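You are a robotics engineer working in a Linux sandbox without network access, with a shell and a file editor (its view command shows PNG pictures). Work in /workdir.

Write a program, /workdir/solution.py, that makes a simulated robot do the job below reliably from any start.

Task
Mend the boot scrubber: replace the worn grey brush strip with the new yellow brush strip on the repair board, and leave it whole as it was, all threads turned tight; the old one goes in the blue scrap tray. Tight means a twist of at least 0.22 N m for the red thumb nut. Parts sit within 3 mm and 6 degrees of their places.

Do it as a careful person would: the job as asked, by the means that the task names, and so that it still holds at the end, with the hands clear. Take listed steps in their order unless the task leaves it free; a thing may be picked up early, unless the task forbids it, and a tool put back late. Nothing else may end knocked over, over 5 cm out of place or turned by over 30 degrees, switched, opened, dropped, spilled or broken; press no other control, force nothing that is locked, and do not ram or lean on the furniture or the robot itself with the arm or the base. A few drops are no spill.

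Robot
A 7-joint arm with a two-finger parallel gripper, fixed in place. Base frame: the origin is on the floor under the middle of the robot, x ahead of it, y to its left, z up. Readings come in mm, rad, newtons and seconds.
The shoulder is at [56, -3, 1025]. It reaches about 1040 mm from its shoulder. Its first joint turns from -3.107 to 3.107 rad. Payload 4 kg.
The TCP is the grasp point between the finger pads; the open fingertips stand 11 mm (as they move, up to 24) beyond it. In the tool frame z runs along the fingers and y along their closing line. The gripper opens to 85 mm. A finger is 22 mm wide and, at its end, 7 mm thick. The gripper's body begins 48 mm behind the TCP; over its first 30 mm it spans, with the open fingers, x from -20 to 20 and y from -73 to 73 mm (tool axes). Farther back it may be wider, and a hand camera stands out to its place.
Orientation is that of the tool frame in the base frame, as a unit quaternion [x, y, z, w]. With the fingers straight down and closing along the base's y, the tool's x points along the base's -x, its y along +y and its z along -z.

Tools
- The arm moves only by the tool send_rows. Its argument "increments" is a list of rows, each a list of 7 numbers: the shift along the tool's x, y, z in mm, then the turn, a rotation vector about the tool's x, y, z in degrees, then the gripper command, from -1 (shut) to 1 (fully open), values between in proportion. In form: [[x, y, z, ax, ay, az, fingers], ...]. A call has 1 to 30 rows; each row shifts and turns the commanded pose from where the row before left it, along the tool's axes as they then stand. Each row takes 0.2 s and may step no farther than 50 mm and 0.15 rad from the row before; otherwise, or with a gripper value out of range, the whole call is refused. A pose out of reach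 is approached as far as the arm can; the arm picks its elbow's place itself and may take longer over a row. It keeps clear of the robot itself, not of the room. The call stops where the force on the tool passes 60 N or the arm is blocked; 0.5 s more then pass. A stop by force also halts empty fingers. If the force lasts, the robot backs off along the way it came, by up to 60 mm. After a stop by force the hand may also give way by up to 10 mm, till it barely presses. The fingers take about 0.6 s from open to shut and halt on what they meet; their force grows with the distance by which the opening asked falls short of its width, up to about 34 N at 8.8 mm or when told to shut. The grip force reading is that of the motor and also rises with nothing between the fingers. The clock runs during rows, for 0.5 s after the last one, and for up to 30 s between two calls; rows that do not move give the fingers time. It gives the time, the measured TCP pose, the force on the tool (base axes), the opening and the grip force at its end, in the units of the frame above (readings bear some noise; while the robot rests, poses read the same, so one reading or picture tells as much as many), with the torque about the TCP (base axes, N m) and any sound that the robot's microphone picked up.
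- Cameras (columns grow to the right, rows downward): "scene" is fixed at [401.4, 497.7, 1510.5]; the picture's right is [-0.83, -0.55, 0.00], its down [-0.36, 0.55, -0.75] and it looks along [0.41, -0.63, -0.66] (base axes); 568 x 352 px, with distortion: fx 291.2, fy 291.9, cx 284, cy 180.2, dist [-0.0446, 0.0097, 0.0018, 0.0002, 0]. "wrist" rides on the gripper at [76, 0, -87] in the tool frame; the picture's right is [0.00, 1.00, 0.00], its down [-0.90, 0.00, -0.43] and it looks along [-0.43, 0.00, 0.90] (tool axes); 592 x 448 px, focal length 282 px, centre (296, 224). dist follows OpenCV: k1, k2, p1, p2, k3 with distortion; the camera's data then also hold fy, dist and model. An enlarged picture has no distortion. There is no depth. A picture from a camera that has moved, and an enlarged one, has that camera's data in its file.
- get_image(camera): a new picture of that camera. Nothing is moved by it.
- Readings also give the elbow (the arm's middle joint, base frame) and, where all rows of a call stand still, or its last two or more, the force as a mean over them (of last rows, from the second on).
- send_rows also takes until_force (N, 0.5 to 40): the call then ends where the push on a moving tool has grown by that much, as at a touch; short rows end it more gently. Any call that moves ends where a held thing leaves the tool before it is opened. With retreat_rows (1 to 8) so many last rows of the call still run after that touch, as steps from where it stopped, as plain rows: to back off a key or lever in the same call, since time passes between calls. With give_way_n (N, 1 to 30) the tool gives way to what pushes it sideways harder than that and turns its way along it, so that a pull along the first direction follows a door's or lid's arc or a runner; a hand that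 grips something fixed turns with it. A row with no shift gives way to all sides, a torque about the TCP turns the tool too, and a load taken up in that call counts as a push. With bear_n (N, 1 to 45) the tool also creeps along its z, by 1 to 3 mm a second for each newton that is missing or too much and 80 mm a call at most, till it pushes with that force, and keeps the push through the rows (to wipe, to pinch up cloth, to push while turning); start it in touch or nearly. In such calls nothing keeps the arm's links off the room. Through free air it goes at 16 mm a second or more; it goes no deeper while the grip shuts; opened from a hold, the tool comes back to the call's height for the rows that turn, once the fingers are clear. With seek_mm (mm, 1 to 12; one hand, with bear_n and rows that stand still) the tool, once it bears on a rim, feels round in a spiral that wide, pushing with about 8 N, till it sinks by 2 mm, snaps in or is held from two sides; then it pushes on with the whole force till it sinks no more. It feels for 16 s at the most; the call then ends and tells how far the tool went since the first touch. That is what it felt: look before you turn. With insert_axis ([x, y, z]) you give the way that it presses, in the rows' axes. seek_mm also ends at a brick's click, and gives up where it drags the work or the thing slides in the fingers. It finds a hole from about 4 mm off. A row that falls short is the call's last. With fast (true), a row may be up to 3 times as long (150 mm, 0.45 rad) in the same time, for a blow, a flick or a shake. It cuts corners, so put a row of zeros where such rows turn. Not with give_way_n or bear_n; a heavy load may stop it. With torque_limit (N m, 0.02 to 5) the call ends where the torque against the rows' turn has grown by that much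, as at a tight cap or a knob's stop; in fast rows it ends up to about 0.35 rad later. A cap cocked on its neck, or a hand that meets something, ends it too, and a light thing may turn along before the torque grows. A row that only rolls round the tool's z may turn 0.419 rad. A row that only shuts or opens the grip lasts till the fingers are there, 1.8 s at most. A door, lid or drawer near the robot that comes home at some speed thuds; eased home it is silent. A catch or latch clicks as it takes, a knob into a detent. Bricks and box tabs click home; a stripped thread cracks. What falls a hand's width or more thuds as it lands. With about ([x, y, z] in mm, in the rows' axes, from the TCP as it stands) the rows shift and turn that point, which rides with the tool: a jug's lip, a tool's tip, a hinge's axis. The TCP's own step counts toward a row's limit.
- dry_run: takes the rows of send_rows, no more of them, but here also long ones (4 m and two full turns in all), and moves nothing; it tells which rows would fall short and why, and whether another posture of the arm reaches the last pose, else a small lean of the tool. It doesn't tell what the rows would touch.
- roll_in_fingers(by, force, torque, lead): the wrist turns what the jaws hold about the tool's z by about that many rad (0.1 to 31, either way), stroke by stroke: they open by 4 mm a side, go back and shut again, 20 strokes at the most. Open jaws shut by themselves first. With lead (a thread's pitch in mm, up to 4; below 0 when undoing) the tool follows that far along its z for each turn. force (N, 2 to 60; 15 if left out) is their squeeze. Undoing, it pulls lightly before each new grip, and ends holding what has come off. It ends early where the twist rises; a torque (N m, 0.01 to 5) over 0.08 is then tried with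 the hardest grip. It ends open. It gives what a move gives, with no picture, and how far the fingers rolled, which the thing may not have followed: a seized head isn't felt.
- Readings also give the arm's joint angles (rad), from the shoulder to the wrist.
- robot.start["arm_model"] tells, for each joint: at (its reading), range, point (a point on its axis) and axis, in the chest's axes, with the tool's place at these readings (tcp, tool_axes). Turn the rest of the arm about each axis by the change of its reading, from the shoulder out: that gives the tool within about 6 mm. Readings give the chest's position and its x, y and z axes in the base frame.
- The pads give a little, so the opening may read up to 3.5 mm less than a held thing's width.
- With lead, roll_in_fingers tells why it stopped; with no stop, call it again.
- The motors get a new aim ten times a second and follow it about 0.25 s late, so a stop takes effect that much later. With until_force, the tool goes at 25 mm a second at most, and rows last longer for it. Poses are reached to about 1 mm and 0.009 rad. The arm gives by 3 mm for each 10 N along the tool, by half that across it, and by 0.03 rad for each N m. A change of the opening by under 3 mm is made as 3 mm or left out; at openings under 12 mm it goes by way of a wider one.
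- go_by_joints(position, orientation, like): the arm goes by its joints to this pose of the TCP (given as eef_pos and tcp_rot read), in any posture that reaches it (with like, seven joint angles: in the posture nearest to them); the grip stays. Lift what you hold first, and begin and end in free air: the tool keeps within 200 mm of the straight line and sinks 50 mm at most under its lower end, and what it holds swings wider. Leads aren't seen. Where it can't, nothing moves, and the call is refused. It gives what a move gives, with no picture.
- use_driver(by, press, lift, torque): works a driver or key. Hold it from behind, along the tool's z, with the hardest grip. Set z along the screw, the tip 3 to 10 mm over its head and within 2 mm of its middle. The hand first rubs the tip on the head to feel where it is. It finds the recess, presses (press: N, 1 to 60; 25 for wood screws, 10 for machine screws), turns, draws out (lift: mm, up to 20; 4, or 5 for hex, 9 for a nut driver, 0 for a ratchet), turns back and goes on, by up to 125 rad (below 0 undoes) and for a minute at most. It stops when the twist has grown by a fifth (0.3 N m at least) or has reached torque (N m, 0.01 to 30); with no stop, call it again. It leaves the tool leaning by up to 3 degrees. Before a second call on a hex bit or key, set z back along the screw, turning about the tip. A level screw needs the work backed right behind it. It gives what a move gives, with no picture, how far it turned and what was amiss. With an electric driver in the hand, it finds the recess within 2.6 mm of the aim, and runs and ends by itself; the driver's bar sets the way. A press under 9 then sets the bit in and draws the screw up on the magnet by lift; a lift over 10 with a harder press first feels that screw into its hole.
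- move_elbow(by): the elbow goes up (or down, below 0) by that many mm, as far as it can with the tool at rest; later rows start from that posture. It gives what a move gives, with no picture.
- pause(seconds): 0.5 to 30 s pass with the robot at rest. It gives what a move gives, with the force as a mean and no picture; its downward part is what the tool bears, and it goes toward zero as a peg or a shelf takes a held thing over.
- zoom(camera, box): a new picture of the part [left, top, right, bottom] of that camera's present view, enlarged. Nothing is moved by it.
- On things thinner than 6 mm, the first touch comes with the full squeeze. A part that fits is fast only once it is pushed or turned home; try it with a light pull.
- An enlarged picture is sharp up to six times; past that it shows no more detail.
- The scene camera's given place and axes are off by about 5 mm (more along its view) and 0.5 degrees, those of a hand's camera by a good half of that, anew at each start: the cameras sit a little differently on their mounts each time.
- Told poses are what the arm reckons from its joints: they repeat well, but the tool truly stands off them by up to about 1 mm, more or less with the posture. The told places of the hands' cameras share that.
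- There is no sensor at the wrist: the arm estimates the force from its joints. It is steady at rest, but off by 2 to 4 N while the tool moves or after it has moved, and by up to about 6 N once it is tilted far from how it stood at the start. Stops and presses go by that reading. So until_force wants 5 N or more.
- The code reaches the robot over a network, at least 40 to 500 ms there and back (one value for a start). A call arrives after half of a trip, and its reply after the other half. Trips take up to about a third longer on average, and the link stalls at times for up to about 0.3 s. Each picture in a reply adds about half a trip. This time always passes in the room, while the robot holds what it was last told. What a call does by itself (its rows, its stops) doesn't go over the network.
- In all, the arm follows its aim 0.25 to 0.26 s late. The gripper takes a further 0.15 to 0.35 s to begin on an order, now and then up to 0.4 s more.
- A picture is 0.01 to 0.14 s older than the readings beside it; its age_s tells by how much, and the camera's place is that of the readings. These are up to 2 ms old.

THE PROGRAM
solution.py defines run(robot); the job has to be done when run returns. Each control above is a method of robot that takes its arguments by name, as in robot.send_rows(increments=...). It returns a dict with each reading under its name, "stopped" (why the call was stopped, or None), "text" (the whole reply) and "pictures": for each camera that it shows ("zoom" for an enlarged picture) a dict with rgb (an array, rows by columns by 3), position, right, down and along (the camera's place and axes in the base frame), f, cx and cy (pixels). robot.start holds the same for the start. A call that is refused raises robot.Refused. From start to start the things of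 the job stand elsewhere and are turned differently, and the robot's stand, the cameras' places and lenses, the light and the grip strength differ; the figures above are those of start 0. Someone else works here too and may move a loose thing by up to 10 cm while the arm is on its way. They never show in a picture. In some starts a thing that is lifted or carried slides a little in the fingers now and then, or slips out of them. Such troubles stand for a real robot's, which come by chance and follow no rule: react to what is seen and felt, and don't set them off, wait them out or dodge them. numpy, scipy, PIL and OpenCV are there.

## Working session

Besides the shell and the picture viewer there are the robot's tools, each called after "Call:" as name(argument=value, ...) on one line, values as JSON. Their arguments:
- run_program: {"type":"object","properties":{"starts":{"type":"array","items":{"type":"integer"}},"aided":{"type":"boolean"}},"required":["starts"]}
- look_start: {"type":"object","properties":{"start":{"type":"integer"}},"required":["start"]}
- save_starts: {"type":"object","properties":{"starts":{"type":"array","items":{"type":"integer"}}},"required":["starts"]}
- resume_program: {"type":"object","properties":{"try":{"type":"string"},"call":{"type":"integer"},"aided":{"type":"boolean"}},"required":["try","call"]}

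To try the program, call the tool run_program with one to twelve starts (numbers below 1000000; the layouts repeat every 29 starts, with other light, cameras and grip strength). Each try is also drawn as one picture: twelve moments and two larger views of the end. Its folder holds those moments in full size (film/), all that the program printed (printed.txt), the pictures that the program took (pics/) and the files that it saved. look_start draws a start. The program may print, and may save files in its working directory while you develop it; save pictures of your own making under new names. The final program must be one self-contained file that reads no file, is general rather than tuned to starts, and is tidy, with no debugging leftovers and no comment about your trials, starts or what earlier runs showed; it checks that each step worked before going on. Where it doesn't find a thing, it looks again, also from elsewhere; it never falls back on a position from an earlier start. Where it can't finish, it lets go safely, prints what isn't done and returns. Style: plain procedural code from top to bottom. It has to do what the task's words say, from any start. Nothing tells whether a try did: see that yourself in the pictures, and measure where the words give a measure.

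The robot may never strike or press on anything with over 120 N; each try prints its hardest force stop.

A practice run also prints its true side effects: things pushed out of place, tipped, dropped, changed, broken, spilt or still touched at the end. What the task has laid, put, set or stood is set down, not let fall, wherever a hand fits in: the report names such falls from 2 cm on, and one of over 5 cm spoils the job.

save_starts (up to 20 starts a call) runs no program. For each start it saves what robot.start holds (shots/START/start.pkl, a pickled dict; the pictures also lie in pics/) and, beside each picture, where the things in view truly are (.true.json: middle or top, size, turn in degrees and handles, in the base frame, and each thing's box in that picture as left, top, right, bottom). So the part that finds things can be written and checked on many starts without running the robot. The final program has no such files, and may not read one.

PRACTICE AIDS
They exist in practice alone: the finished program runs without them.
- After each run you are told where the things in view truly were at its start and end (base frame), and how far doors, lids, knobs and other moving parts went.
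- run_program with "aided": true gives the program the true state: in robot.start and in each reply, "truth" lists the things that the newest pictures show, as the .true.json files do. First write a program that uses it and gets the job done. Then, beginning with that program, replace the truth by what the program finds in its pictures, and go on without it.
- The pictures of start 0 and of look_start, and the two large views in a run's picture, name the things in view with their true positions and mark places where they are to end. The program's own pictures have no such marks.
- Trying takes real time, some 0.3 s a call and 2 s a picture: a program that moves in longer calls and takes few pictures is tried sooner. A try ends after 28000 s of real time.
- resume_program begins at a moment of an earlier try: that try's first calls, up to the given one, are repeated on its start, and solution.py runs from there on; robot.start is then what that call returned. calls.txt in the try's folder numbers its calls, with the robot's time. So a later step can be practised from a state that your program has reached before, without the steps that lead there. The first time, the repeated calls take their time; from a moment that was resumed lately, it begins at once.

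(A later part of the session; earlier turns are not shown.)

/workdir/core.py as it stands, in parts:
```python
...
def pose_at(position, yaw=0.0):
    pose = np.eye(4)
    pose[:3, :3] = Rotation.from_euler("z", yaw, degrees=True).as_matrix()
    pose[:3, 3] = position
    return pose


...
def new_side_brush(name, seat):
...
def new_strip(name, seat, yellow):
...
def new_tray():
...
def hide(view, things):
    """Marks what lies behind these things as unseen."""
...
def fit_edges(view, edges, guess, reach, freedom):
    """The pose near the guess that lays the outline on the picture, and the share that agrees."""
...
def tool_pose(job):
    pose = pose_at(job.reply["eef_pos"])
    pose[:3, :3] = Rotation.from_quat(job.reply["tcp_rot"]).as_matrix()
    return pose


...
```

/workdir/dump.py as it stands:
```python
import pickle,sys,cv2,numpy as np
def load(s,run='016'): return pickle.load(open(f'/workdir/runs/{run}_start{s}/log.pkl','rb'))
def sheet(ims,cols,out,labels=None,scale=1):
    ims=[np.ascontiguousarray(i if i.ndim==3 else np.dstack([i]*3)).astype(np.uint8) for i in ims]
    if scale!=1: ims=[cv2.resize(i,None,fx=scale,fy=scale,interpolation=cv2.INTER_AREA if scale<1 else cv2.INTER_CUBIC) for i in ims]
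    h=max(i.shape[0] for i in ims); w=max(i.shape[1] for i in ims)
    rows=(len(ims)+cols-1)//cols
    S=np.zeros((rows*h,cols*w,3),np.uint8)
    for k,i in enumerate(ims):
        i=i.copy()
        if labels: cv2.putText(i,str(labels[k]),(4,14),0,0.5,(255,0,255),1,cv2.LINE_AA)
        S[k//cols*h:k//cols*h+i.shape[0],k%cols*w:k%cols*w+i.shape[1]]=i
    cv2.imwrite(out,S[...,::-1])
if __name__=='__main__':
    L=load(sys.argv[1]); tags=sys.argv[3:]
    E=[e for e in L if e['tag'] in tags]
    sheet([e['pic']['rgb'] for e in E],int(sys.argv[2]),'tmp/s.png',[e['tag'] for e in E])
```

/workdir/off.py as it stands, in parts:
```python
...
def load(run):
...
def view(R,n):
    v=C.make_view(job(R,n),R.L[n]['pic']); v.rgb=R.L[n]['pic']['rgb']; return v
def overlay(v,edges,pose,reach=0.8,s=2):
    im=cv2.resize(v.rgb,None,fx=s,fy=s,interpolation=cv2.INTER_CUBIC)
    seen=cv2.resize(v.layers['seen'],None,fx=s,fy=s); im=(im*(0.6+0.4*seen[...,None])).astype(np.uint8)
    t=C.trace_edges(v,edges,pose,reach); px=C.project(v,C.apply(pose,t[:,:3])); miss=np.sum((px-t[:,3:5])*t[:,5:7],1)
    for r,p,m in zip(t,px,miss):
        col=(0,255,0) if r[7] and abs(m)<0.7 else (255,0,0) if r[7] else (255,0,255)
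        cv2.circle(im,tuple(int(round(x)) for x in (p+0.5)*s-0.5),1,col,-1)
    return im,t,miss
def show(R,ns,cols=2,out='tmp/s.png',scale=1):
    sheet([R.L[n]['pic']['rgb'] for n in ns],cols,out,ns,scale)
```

```bash
cd /workdir && sed -n 495,560p runs/017_start7/trace.txt | cut -c1-150 | grep -v "choose\|truth"
```

```text
> handle left side brush put_aside
  > pick_up left side brush
    > reach_for left side brush
      #194 t374 n1 [0.0, 0.0, 0.0, 0.0, 0.0, 0.0] <705.3 -282.8 918.5|-0.3 -15.1 -0.3> F [1.6, 0.9, -1.1] T [-0.28, 0.17, 0.11] o 43.8 j7 0.41
      #195 t377 n11 [42.7, -287.6, 10.1, 0.4, -0.1, -0.3] <748.9 5.1 919.8|0.2 -14.9 0.2> F [1.5, 0.1, -0.3] T [-0.07, 0.14, 0.16] o 43.8 j7 -0.06
      > measure left side brush <750.3 4.6 859.0|180.0 0.0 0.0>
        #196 zoom [0, 0, 592, 448]
        fit_edges -> (<742.7 4.3 869.9|179.3 9.6 8.5>,0.92)
      < measure <742.7 4.3 869.9|179.3 9.6 8.5>
      #197 t378 n2 [-6.2, 0.8, -0.8, -0.4, 0.1, 0.8] <742.7 4.2 920.1|-0.8 -14.9 0.2> F [1.5, 0.0, -1.0] T [-0.06, 0.24, 0.1] o 43.8 j7 -0.08
      > lower <742.7 4.3 900.9|-0.7 -15.0 180.0>
        #198 t380 n5 [-4.9, -0.1, 18.5, -0.2, 0.1, -0.2] <742.7 4.4 900.1|-0.7 -14.9 -0.3> F [1.3, -0.2, -0.2] T [0.1, 0.23, 0.13] o 43.8 j7 -0.09
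      < lower -0.81
      > measure left side brush <742.7 4.3 869.9|179.3 0.0 0.0>
        #199 zoom [0, 0, 592, 448]
        fit_edges -> (<750.0 4.5 857.7|180.0 0.1 -0.0>,0.97)
      < measure <750.0 4.5 857.7|180.0 0.1 -0.0>
      > find left side brush
        #200 t381 n2 [4.9, 0.1, -18.3, 0.0, 0.0, 0.0] <742.7 4.2 918.7|-0.6 -14.9 -0.4> F [1.5, 0.0, -1.4] T [-0.13, 0.15, 0.02] o 43.8 j7 -0.08
        #201 t382 n4 [-35.8, 0.5, -54.8, 0.6, 5.1, -0.6] <692.8 3.5 961.0|-0.0 -20.2 0.2> F [1.8, -0.2, 0.6] T [-0.03, 0.17, 0.05] o 43.8 j7 -0.07
        #202 zoom [0, 0, 592, 448]
        > spot left side brush [742.71, 4.32, 869.91] 200
          search -> (<760.7 4.3 833.0|180.0 0.0 0.0>,0.60)
          search -> (<748.7 6.3 859.0|180.0 0.0 0.0>,0.84)
          fit_edges -> (<749.5 4.6 859.0|180.0 -0.0 0.0>,0.90)
        < spot <749.5 4.6 859.0|180.0 -0.0 0.0>
      #203 t384 n4 [40.5, -1.0, 57.7, -0.2, -5.2, 0.0] <749.6 4.7 919.4|0.1 -15.1 -0.3> F [1.6, -0.5, -0.5] T [0.02, 0.17, 0.07] o 43.8 j7 -0.07
      > measure left side brush <749.5 4.6 859.0|180.0 0.0 0.0>
        #204 zoom [0, 0, 592, 448]
        fit_edges -> (<743.0 3.9 869.3|179.4 9.2 7.8>,0.92)
      < measure <743.0 3.9 869.3|179.4 9.2 7.8>
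      #205 t385 n2 [-6.5, 0.8, -1.3, 0.1, -0.1, 0.7] <743.3 3.7 919.0|-0.5 -14.9 0.2> F [1.8, 0.0, -0.4] T [0.07, 0.25, 0.19] o 43.8 j7 -0.07
      > lower <743.0 3.9 900.3|-0.6 -15.0 180.0>
        #206 t387 n5 [-5.1, -0.2, 18.0, -0.2, 0.1, 0.1] <742.9 4.1 899.7|-1.1 -15.1 0.3> F [1.2, 0.1, 0.2] T [-0.04, 0.12, 0.18] o 43.8 j7 -0.08
      < lower -0.60
      > measure left side brush <743.0 3.9 869.3|179.4 0.0 0.0>
        #207 zoom [0, 0, 592, 448]
        fit_edges -> (<749.9 4.9 857.8|180.0 0.2 -0.0>,0.97)
      < measure <749.9 4.9 857.8|180.0 0.2 -0.0>
      > find left side brush
        #208 t388 n2 [5.0, -0.1, -18.7, 0.0, 0.0, 0.0] <742.6 4.2 919.6|-1.1 -15.1 0.3> F [1.4, 0.4, -0.4] T [-0.22, 0.24, 0.06] o 43.8 j7 -0.08
        #209 t389 n4 [-35.6, 0.7, -53.9, 0.1, 4.9, -1.0] <693.0 4.0 961.4|0.2 -19.8 -0.3> F [1.5, 0.0, -0.7] T [-0.09, 0.09, 0.1] o 43.8 j7 -0.08
        #210 zoom [0, 0, 592, 448]
        > spot left side brush [743.0, 3.89, 869.3] 200
          search -> (<753.0 -152.1 833.0|180.0 0.0 0.0>,0.58)
          search -> (<749.0 5.9 859.0|180.0 0.0 0.0>,0.82)
          fit_edges -> (<749.6 4.9 859.0|-180.0 -0.0 -0.0>,0.92)
        < spot <749.6 4.9 859.0|-180.0 -0.0 -0.0>
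      #211 t392 n4 [40.5, -1.0, 57.9, 0.2, -4.8, 0.1] <749.6 4.7 918.6|0.0 -15.1 0.0> F [2.2, -0.3, 0.5] T [-0.11, 0.25, 0.06] o 43.8 j7 -0.06
      > measure left side brush <749.6 4.9 859.0|-180.0 0.0 0.0>
        #212 zoom [0, 0, 592, 448]
        fit_edges -> (<750.0 4.7 857.7|180.0 -0.0 0.0>,0.92)
      < measure <750.0 4.7 857.7|180.0 -0.0 0.0>
```

```bash
cd /workdir && python3 -c "
from off import *
R=load('017_start7'); b=C.new_side_brush('b',None)
v=view(R,196); g=C.pose_at((750.3,4.6,859),180)
im,t,m=overlay(v,b.edges,g,5.0); print(np.round(m,1))
p,s=C.fit_edges(v,b.edges,g,5.0,C.LOOSE)
im2,t,m=overlay(v,b.edges,p)
sheet([im[:,300:900],im2[:,300:900]],2,'tmp/s.png')
"
```

```text
[ 0.7  0.8  0.8  0.8  0.8  0.8  0.8  0.8  0.8  0.8 -0.3 -0.2 -0.2 -0.1
 -0.1 -0.2 -0.2 -0.2 -0.2 -0.2 -0.2 -0.2 -0.2 -0.2 -0.2 -0.2 -0.2 -0.2
 -0.1 -0.1 -0.1 -0.1 -0.1 -0.1 -0.1 -0.1 -0.2 -0.2 -0.2 -0.1 -0.1 -0.1
 -0.1 -0.2 -0.2 -0.2 -0.2 -0.  -0.1  0.5  0.5  0.4  0.5 -0.4 -2.5 -3.3
 -3.6 -3.3 -2.7  0.5  0.5  0.4  0.4  0.5  0.4  0.3  0.4  0.5  0.5  0.4
  0.5  0.5  0.4  0.4  0.4  0.4  0.5  0.5  0.4  0.3  0.5  0.5  0.5  0.5
  0.3  0.5  0.5  0.5  0.4  0.4  0.5  0.5  0.4  0.5  0.4  0.2 -1.9 -2.4]
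```

View /workdir/tmp/s.png

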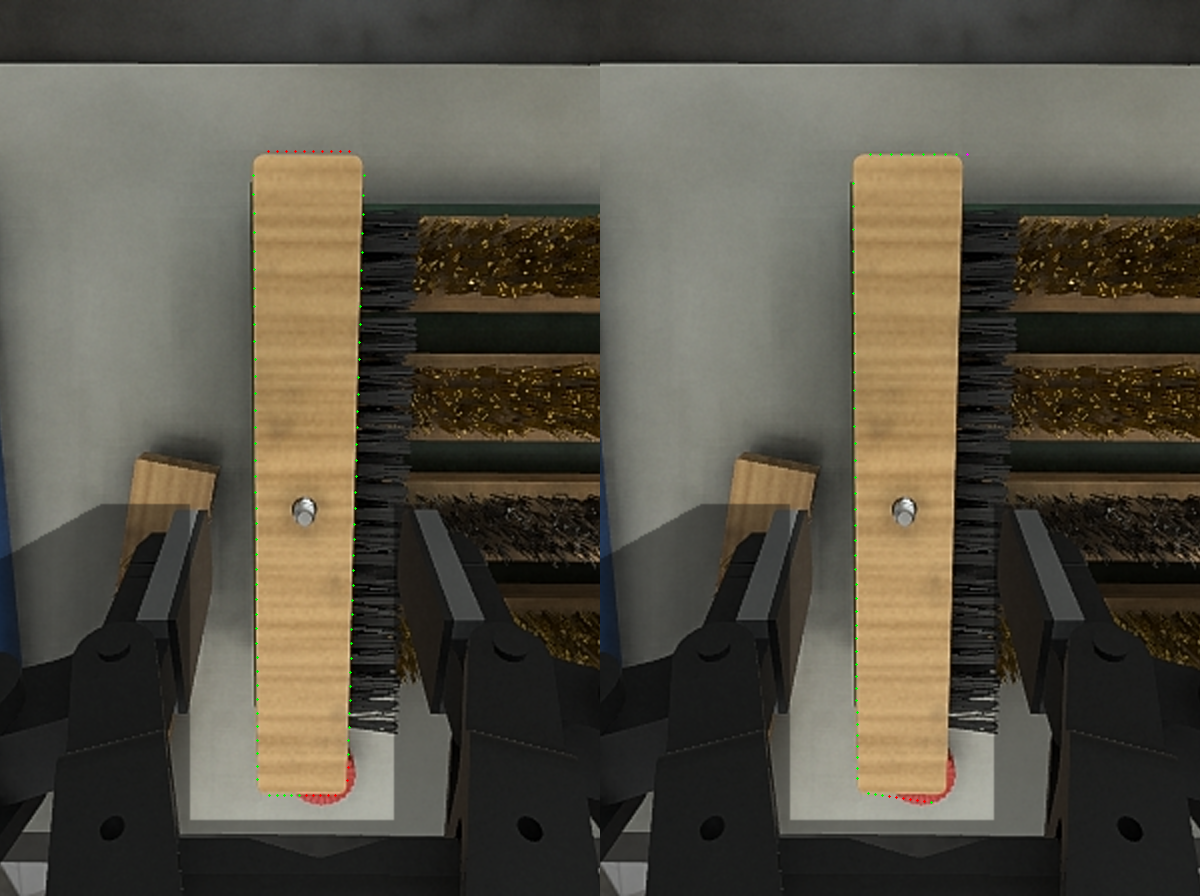

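```bash
cd /workdir && sed -n '632,832p' runs/017_start7/trace.txt | grep -v "choose\|fit_edges\|zoom\|> measure \|> lower\|> settle\|n2 " | sed -E 's/ n[0-9]+ \[[^]]*\]//; s/ T \[[^]]*\]//' | tr -s ' ' | cut -c1-130; echo ......;  sed -n '1020,1223p' runs/017_start7/trace.txt | grep -v "choose\|fit_edges\|zoom\|> measure \|> lower\|> settle\|n2 \|n1 \|search" | sed -E 's/ n[0-9]+ \[[^]]*\]//; s/ T \[[^]]*\]//' | tr -s ' ' | cut -c1-130 | sed -n '14,200p' | grep -v "regrip"
```

```text
> handle worn strip put_in_tray
 > pick_up worn strip
 > reach_for worn strip
 #242 t427 <680.2 -90.0 1030.6|0.4 -20.1 -0.4> F [2.9, 0.0, -0.4] o 43.8 j7 0.14
 #243 t431 <724.9 -90.4 918.6|-89.8 -14.8 -0.0> F [-0.4, 1.3, 0.5] o 43.8 j7 -1.46
 < measure <723.1 -89.7 785.8|90.0 0.1 0.1>
 truth [723.0, -90.0, 785.0] -90.0 0 [767.0, 804.0]
 #246 t436 <721.7 -89.4 839.5|-89.8 -15.1 -0.0> F [-0.5, 0.2, -0.6] o 43.8 j7 -1.49
 < lower -1.33
 < measure <723.2 -89.5 786.0|90.0 0.3 -0.0>
 truth [723.0, -90.0, 785.0] -90.0 0 [767.0, 804.0]
 #250 t440 <723.1 -89.7 796.8|-89.8 -15.1 -0.0> F [0.0, -0.6, 0.2] o 43.8 j7 -1.50
 < lower -1.15
 < measure <723.5 -89.7 787.5|90.0 -0.7 0.0>
 truth [723.0, -90.0, 785.0] -90.0 0 [767.0, 804.0]
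 #252 t442 <722.9 -89.6 797.2|-89.8 -15.2 -0.1> F [0.4, -0.4, 0.1] o 36.0 j7 -1.50
 #253 t445 <722.5 -89.3 918.9|-89.8 -15.2 -0.1> F [0.3, -0.2, -1.0] o 36.0 j7 -1.46
 > put_in_tray worn strip
 #255 t448 <725.4 186.0 920.0|-0.2 -15.9 0.3> F [1.0, -0.4, -2.2] o 36.0 j7 -0.38
 #257 t453 <723.0 186.0 834.5|0.2 -15.9 -0.0> F [1.5, 0.3, -0.9] o 36.0 j7 -0.41
 < lower -0.23
 > find scrap tray
 #259 t456 <723.4 186.3 919.7|0.2 -15.9 -0.0> F [1.0, -0.1, -1.8] o 36.0 j7 -0.38
 #260 t457 <673.7 187.0 961.0|-0.4 -20.0 0.1> F [2.1, 0.2, -2.5] o 36.0 j7 -0.45
 > spot scrap tray [724.52, 186.87, 791.02] 200
 search -> (<916.5 322.9 791.0|138.0 0.0 0.0>,0.23)
 #262 t459 <654.2 187.9 1030.6|-0.2 -20.0 0.0> F [2.4, -0.4, -1.3] o 36.0 j7 -0.44
 > spot scrap tray [724.52, 186.87, 791.02] 200
 search -> (<922.5 332.9 791.0|144.0 0.0 0.0>,0.23)
 #264 t460 <655.1 297.7 1031.1|0.3 -20.1 -0.3> F [2.1, 0.7, -2.2] o 36.0 j7 -0.60
 > spot scrap tray [724.52, 186.87, 791.02] 200
 search -> (<726.5 186.9 791.0|0.0 0.0 0.0>,0.56)
 < spot <724.8 187.1 791.0|-0.1 -0.0 -0.0>
 truth [725.0, 188.0, 774.0] -90.0 0 [759.0, 789.0]
 #266 t463 <723.8 186.1 918.5|-0.3 -15.9 0.3> F [1.6, -0.2, -1.1] o 36.0 j7 -0.38
 < measure <724.0 186.2 906.1|179.6 1.7 -0.2>
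 truth [724.0, 186.0, 907.0] 0.0 1 [887.0, 926.0]
 #268 t467 <725.2 186.5 838.4|-0.2 -14.3 -0.4> F [1.9, -0.7, -1.2] o 36.0 j7 -0.41
 < lower 1.02
 < measure <724.8 187.9 791.0|0.0 0.0 -0.0>
 truth [725.0, 188.0, 774.0] -90.0 0 [759.0, 789.0]
 #270 t470 <725.5 187.3 793.3|0.1 -14.9 -0.0> F [1.5, 1.2, 0.2] o 36.0 j7 -0.42 stopped in row 12: the force on the tool changed b
 #271 t471 <726.7 187.6 793.2|0.1 -14.9 -0.0> F [2.2, 1.1, 1.3] o 36.0 j7 -0.41 stopped in row 3: the force on the tool changed by
 < lower 5.82
 #272 t473 <726.6 187.6 793.2|0.1 -14.8 -0.0> F [1.3, 0.9, 0.2] o 42.3 j7 -0.41
 #273 t475 <726.6 187.0 919.1|0.1 -14.8 -0.0> F [2.1, 0.8, -0.2] o 42.3 j7 -0.37
 > find scrap tray
 #274 t476 <674.6 187.4 961.3|-0.4 -20.0 0.1> F [2.1, 0.1, -0.5] o 42.3 j7 -0.46
 > spot scrap tray [724.84, 187.11, 791.02] 200
 search -> (<724.8 187.1 791.0|0.0 0.0 0.0>,0.92)
 < spot <724.7 187.1 791.0|-0.0 0.0 0.0>
 truth [725.0, 188.0, 774.0] -90.0 0 [759.0, 789.0]
 < measure <726.6 187.0 782.4|-180.0 0.7 -0.0>
 truth [727.0, 188.0, 781.0] 0.0 0 [763.0, 800.0]
 < put_in_tray True
> handle new strip put_in_seat
 > pick_up new strip
 > reach_for new strip
 #277 t477 <674.8 187.5 960.9|-0.4 -20.0 0.1> F [2.1, 0.1, -0.6] o 42.3 j7 -0.46
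 #278 t479 <638.0 81.1 919.4|-10.5 -15.3 0.0> F [1.1, -0.4, -0.5] o 42.3 j7 -0.46
 < measure <637.4 81.7 777.6|-11.0 0.5 0.0>
 truth [637.0, 82.0, 778.0] -11.0 0 [759.0, 798.0]
 #281 t484 <637.3 80.9 832.9|-11.0 -14.7 -0.2> F [0.7, -0.7, 0.2] o 42.3 j7 -0.49
 < lower 0.35
 < measure <636.8 81.7 778.0|-11.0 -0.2 0.0>
 truth [637.0, 82.0, 778.0] -11.0 0 [759.0, 798.0]
 #286 t490 <636.6 82.2 790.6|-11.1 -15.2 -0.1> F [2.0, 0.3, 0.6] o 42.3 j7 -0.52
 < lower 0.60
 < measure <636.7 81.8 778.1|-11.0 -0.1 -0.0>
 truth [637.0, 82.0, 778.0] -11.0 0 [759.0, 798.0]
 #288 t492 <636.7 82.3 790.9|-11.1 -15.2 -0.1> F [2.0, 1.1, 1.2] o 36.0 j7 -0.52
 #289 t494 <637.4 81.9 918.0|-11.1 -15.2 -0.1> F [2.3, 0.6, -2.2] o 36.0 j7 -0.46
 < measure <637.4 82.0 904.5|-11.1 -0.9 -0.1>
 truth [638.0, 82.0, 906.0] -11.0 0 [886.0, 925.0]
 > put_in_seat new strip
 > sight_frame new strip
 #291 t498 <725.5 -91.2 918.6|-89.7 -14.1 0.1> F [1.1, -0.2, -0.1] o 36.0 j7 -1.44
 < measure <726.1 -90.7 906.0|-89.6 0.8 0.1>
 truth [726.0, -91.0, 906.0] -90.0 1 [884.0, 928.0]
 > measure_frame 
 < measure_frame True
 > slide_home new strip (0,0,0,0,0,0)
 #295 t503 <721.3 -90.4 843.2|-90.0 -15.0 0.2> F [0.9, 0.1, -0.1] o 36.0 j7 -1.48
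 < lower 0.53
 < measure <721.8 -89.7 831.9|-89.9 0.7 0.1>
 truth [721.0, -90.0, 831.0] -90.0 0 [811.0, 851.0]
 #297 t504 <721.5 -90.3 834.7|-90.5 -15.8 -0.3> F [-0.3, -0.6, -0.3] o 36.0 j7 -1.50
 < lower -0.16
 #303 t511 <722.2 -90.0 812.6|-89.8 -15.5 0.4> F [0.1, 0.0, -0.2] o 36.0 j7 -1.49
 < lower 0.24
 < measure <722.8 -89.8 800.3|-89.6 -0.6 0.3>
 truth [722.0, -90.0, 800.0] -90.0 1 [780.0, 821.0]
 #305 t512 <722.5 -89.8 806.8|-90.2 -15.1 0.4> F [-0.3, -0.1, 0.1] o 36.0 j7 -1.49
 < lower -0.01
 #311 t518 <722.4 -90.6 798.9|-90.2 -15.1 0.4> F [0.1, 0.0, 3.6] o 36.0 j7 -1.49
 < lower 3.59
 < slide_home True
 #312 t520 <722.3 -90.6 798.9|-90.2 -15.1 0.4> F [-0.1, 0.2, 0.9] o 42.3 j7 -1.49
 #313 t522 <721.4 -91.1 916.1|-90.3 -15.0 0.3> F [-0.3, 0.2, 0.2] o 42.3 j7 -1.46
 > sits_right new strip
 < measure <722.4 -90.4 785.8|-90.1 -0.0 -0.0>
 truth [722.0, -91.0, 786.0] -90.0 0 [767.0, 806.0]
 < sits_right True
 < put_in_seat True
......
 truth [590.0, -138.0, 767.0] 166.0 0 [759.0, 776.0]
 #384 t611 <589.6 -138.8 918.4|0.5 -0.3 -0.2> F [0.1, -2.1, -0.4] o 32.9 j7 0.23
 < measure <589.1 -138.5 908.7|-0.0 0.1 -1.9>
 truth [589.0, -139.0, 898.0] 166.0 2 [889.0, 908.0]
 > screw_on right thumb nut
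 > start_nut right thumb nut
 #386 t613 <725.3 -185.2 918.4|0.0 -0.1 -0.1> F [0.1, -0.9, 0.4] o 32.9 j7 0.27
 > measure_stud right thumb nut
 < measure_stud [750.5, -185.2, 868.02]
 < measure <724.3 -184.9 909.1|-0.0 0.2 -1.7>
 truth [724.0, -185.0, 899.0] 165.0 2 [890.0, 908.0]
 #389 t617 <750.0 -184.2 903.8|104.8 0.2 -0.9> F [-0.3, -0.6, -1.3] o 32.9 j7 2.08
 #395 t624 <749.4 -184.1 891.0|105.1 0.4 -0.2> F [2.6, -1.2, 1.3] o 32.9 j7 2.08 stopped in row 3: the force on the tool changed b
 < lower 3.71
 < start_nut True
 #398 t630 <749.2 -185.8 890.4|-135.0 -0.1 0.3> F [-4.2, -0.1, 5.4] o 32.9 j7 -2.05
 #400 t637 <750.3 -183.9 885.4|105.0 0.0 -0.2> F [0.3, 0.1, 0.6] o 45.8 j7 2.12
 < measure <750.1 -185.3 881.2|-0.0 -0.1 0.1>
 truth [750.0, -185.0, 871.0] 30.0 0 [862.0, 879.0]
 #404 t644 <749.8 -184.8 890.9|-135.1 0.1 0.6> F [0.5, -0.5, 4.8] o 32.9 j7 -2.04
 #406 t651 <750.8 -185.4 890.2|105.0 0.2 -0.6> F [1.0, 0.2, 0.6] o 45.8 j7 2.12
 < measure <750.0 -185.2 880.4|0.0 -0.1 -0.1>
 truth [750.0, -185.0, 870.0] 150.0 0 [862.0, 879.0]
 #411 t660 <749.3 -185.4 888.7|-135.3 -0.1 0.2> F [-5.3, -1.2, 0.3] o 32.9 j7 -2.06
 #413 t667 <750.0 -184.8 888.4|105.8 0.4 -0.3> F [-0.3, -0.7, 0.8] o 45.8 j7 2.15
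 < measure <750.1 -184.8 879.8|-0.0 -0.2 0.2>
 truth [750.0, -185.0, 869.0] -91.0 0 [861.0, 878.0]
 #416 t674 <749.3 -185.3 888.0|-134.4 0.1 0.0> F [1.0, -2.3, 1.0] o 32.9 j7 -2.03
 #418 t680 <749.8 -185.0 886.9|105.2 0.3 0.0> F [0.5, -1.5, -0.2] o 45.8 j7 2.13
 < measure <749.8 -184.6 879.4|-0.0 -0.2 0.2>
 truth [750.0, -185.0, 869.0] 30.0 0 [860.0, 877.0]
 #422 t688 <749.0 -185.6 888.2|-135.4 0.1 0.3> F [-0.6, -3.8, 2.1] o 32.9 j7 -2.05
 #424 t695 <750.5 -184.6 888.4|105.7 0.2 -0.7> F [0.0, -1.9, 1.6] o 45.8 j7 2.14
 < measure <749.9 -184.9 878.5|0.0 -0.2 -0.1>
 truth [750.0, -185.0, 868.0] 149.0 0 [860.0, 877.0]
 #428 t703 <749.3 -185.3 886.0|-134.8 -0.2 -0.1> F [5.9, -2.8, 0.3] o 32.9 j7 -2.06
 #430 t709 <749.2 -184.9 886.1|105.5 0.2 0.3> F [-0.2, -1.2, 0.6] o 45.8 j7 2.13
 < measure <749.8 -185.1 878.0|-0.0 -0.1 0.2>
 truth [750.0, -185.0, 867.0] -92.0 0 [859.0, 876.0]
 #434 t717 <749.7 -184.9 885.8|-134.7 0.2 0.1> F [1.5, -1.2, 2.4] o 33.2 j7 -2.03
 #436 t723 <750.0 -185.5 885.9|105.0 -0.3 -0.6> F [0.1, 0.2, -0.3] o 45.8 j7 2.13
 < measure <749.9 -184.9 877.2|-0.0 -0.1 0.0>
 truth [750.0, -185.0, 867.0] 29.0 0 [858.0, 875.0]
 #440 t730 <749.8 -185.1 885.0|-135.1 -0.4 0.1> F [2.7, -1.0, 0.4] o 32.9 j7 -2.06
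 #442 t736 <749.8 -184.2 884.4|105.3 0.2 -0.1> F [0.2, 0.1, 0.2] o 45.8 j7 2.13
 < measure <749.8 -185.2 876.6|-0.0 -0.1 0.0>
 truth [750.0, -185.0, 866.0] 149.0 0 [858.0, 875.0]
 #446 t744 <750.0 -184.7 885.6|-135.0 0.1 0.1> F [-0.9, 1.3, 2.5] o 32.9 j7 -2.05
 #448 t750 <749.5 -185.6 884.3|105.1 0.1 -0.1> F [0.5, -0.6, -0.3] o 45.8 j7 2.12
 < measure <750.0 -184.7 876.2|0.0 -0.1 -0.2>
 truth [750.0, -185.0, 865.0] -91.0 0 [857.0, 874.0]
 #452 t754 <749.5 -185.0 885.6|76.2 0.3 -0.2> F [2.2, -2.0, 1.0] o 32.9 j7 1.63 stopped in row 2: the torque grew by the amount as
 #454 t757 <750.1 -184.8 886.0|15.1 -0.1 -0.5> F [1.7, 0.1, 0.0] o 45.8 j7 0.56
 < measure <749.8 -185.2 875.5|-0.0 0.0 -0.1>
 truth [750.0, -185.0, 865.0] -119.0 0 [857.0, 874.0]
 #459 t762 <750.2 -184.9 886.0|10.8 -0.7 -0.4> F [2.4, -2.0, -1.1] o 32.9 j7 0.50 stopped in row 3: the torque grew by the amount 
 #461 t764 <750.0 -185.3 919.7|11.0 -1.5 -1.1> F [0.8, -2.3, 0.2] o 45.8 j7 0.48
 < screw_on True
```

```bash
cd /workdir && sed -n '655,672p' runs/017_start7/trace.txt | cut -c1-150; python3 -c "
from off import *
R=load('017_start7'); b=C.new_tray(); s=C.new_strip('s',None,0)
ims=[]
for n in (254,258):
    v=view(R,n); e=R.L[n]['reply']; j=SimpleNamespace(reply=e); tool=C.tool_pose(j)
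    if n==258:
        s.pose=C.pose_at(tool[:3,3]-[0,0,12],0); C.hide(v,[s])
        g=C.pose_at((724.5,186.9,791),0)
        im,t,m=overlay(v,b.edges,g,5.0); print(np.round(m,1))
    else:
        g=C.pose_at(tool[:3,3]-[0,0,12],90); im,t,m=overlay(v,s.edges,g,5.0); print(np.round(m,1))
    ims.append(im[:,300:900])
sheet(ims,2,'tmp/s.png')
"
```

```text
        #249 t438 n2 [0.0, 0.1, 0.2, 0.2, 0.4, -0.3] <723.3 -89.6 841.4|-89.8 -15.1 -0.0> F [-1.4, 0.3, -0.1] T [-0.04, -0.15, 0.09] o 43.8 j7 -1.49
      > lower <723.2 -89.5 798.0|-90.0 -15.0 180.0>
        #250 t440 n10 [-11.4, 0.0, 41.9, -0.0, -0.1, 0.1] <723.1 -89.7 796.8|-89.8 -15.1 -0.0> F [0.0, -0.6, 0.2] T [0.05, 0.11, 0.19] o 43.8 j7 -1.50
      < lower -1.15
      > measure worn strip <723.2 -89.5 786.0|90.0 0.0 0.0>
        #251 zoom [0, 0, 592, 448]
        fit_edges -> (<723.5 -89.7 787.5|90.0 -0.7 0.0>,1.00)
      < measure <723.5 -89.7 787.5|90.0 -0.7 0.0>
         truth [723.0, -90.0, 785.0] -90.0 0 [767.0, 804.0]
    #252 t442 n1 [0.0, 0.0, 0.0, 0.0, 0.0, 0.0] <722.9 -89.6 797.2|-89.8 -15.2 -0.1> F [0.4, -0.4, 0.1] T [0.1, 0.03, 0.17] o 36.0 j7 -1.50
    #253 t445 n12 [31.9, 0.2, -117.6, 0.0, 0.0, 0.0] <722.5 -89.3 918.9|-89.8 -15.2 -0.1> F [0.3, -0.2, -1.0] T [0.04, 0.16, 0.05] o 36.0 j7 -1.46
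    > measure worn strip <722.5 -89.4 909.2|90.1 -0.7 0.1> [20.0, 20.0, 20.0, 0.3, 10.0, 0.5]
      #254 zoom [0, 0, 592, 448]
      fit_edges -> (<722.8 -89.4 907.9|90.0 0.0 0.1>,0.70)
  > put_in_tray worn strip
    #255 t448 n14 [-180.5, -166.5, -39.3, 19.8, 0.5, -87.7] <725.4 186.0 920.0|-0.2 -15.9 0.3> F [1.0, -0.4, -2.2] T [-0.05, -0.01, 0.11] o 36.0 j7 -0
    > measure worn strip <725.6 186.0 910.3|179.9 -0.0 -0.2> [20.0, 20.0, 20.0, 0.3, 10.0, 0.5]
      #256 zoom [0, 0, 592, 448]
[-0.4 -0.4 -0.4 -0.4 -0.4 -0.4 -0.4  0.   0.1  0.1  0.1  0.1  0.   0.1]
[ 1.1  1.1  1.   1.1  1.2  1.2  1.   1.1  1.   1.   0.9  1.   1.2  1.
  1.   1.   1.1  1.   1.2  1.2  1.2  1.1  1.1 -0.3 -0.4 -0.3 -0.2 -0.1
 -0.1 -0.7 -0.6 -0.6 -0.5 -0.3 -0.4 -0.3  0.   0.1 -0.5 -0.4 -0.3 -0.1
 -0.1 -0.2 -0.   0.1]
```

View /workdir/tmp/s.png

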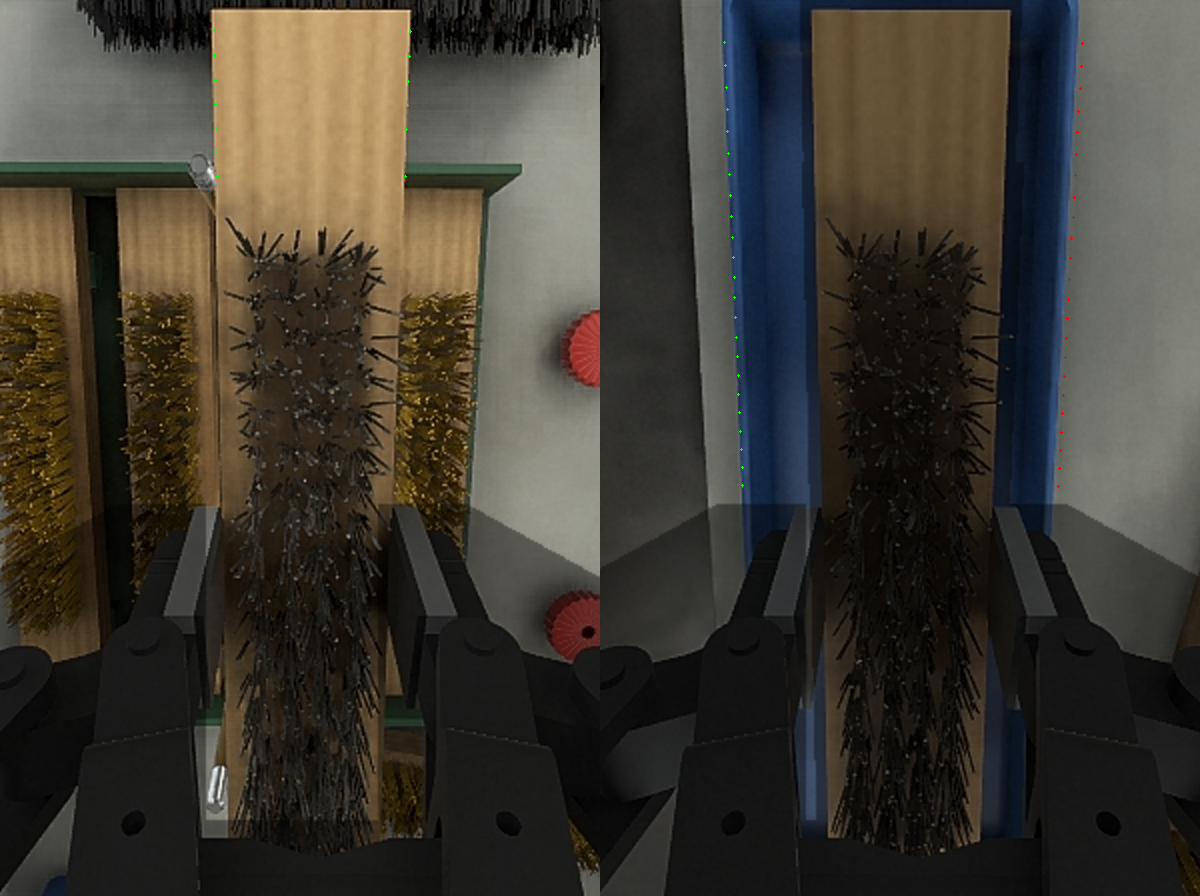

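```bash
cd /workdir && python3 -c "
from off import *
R=load('017_start7'); show(R,[287,292,296,304],2)
"
```

```text
(no output)
```

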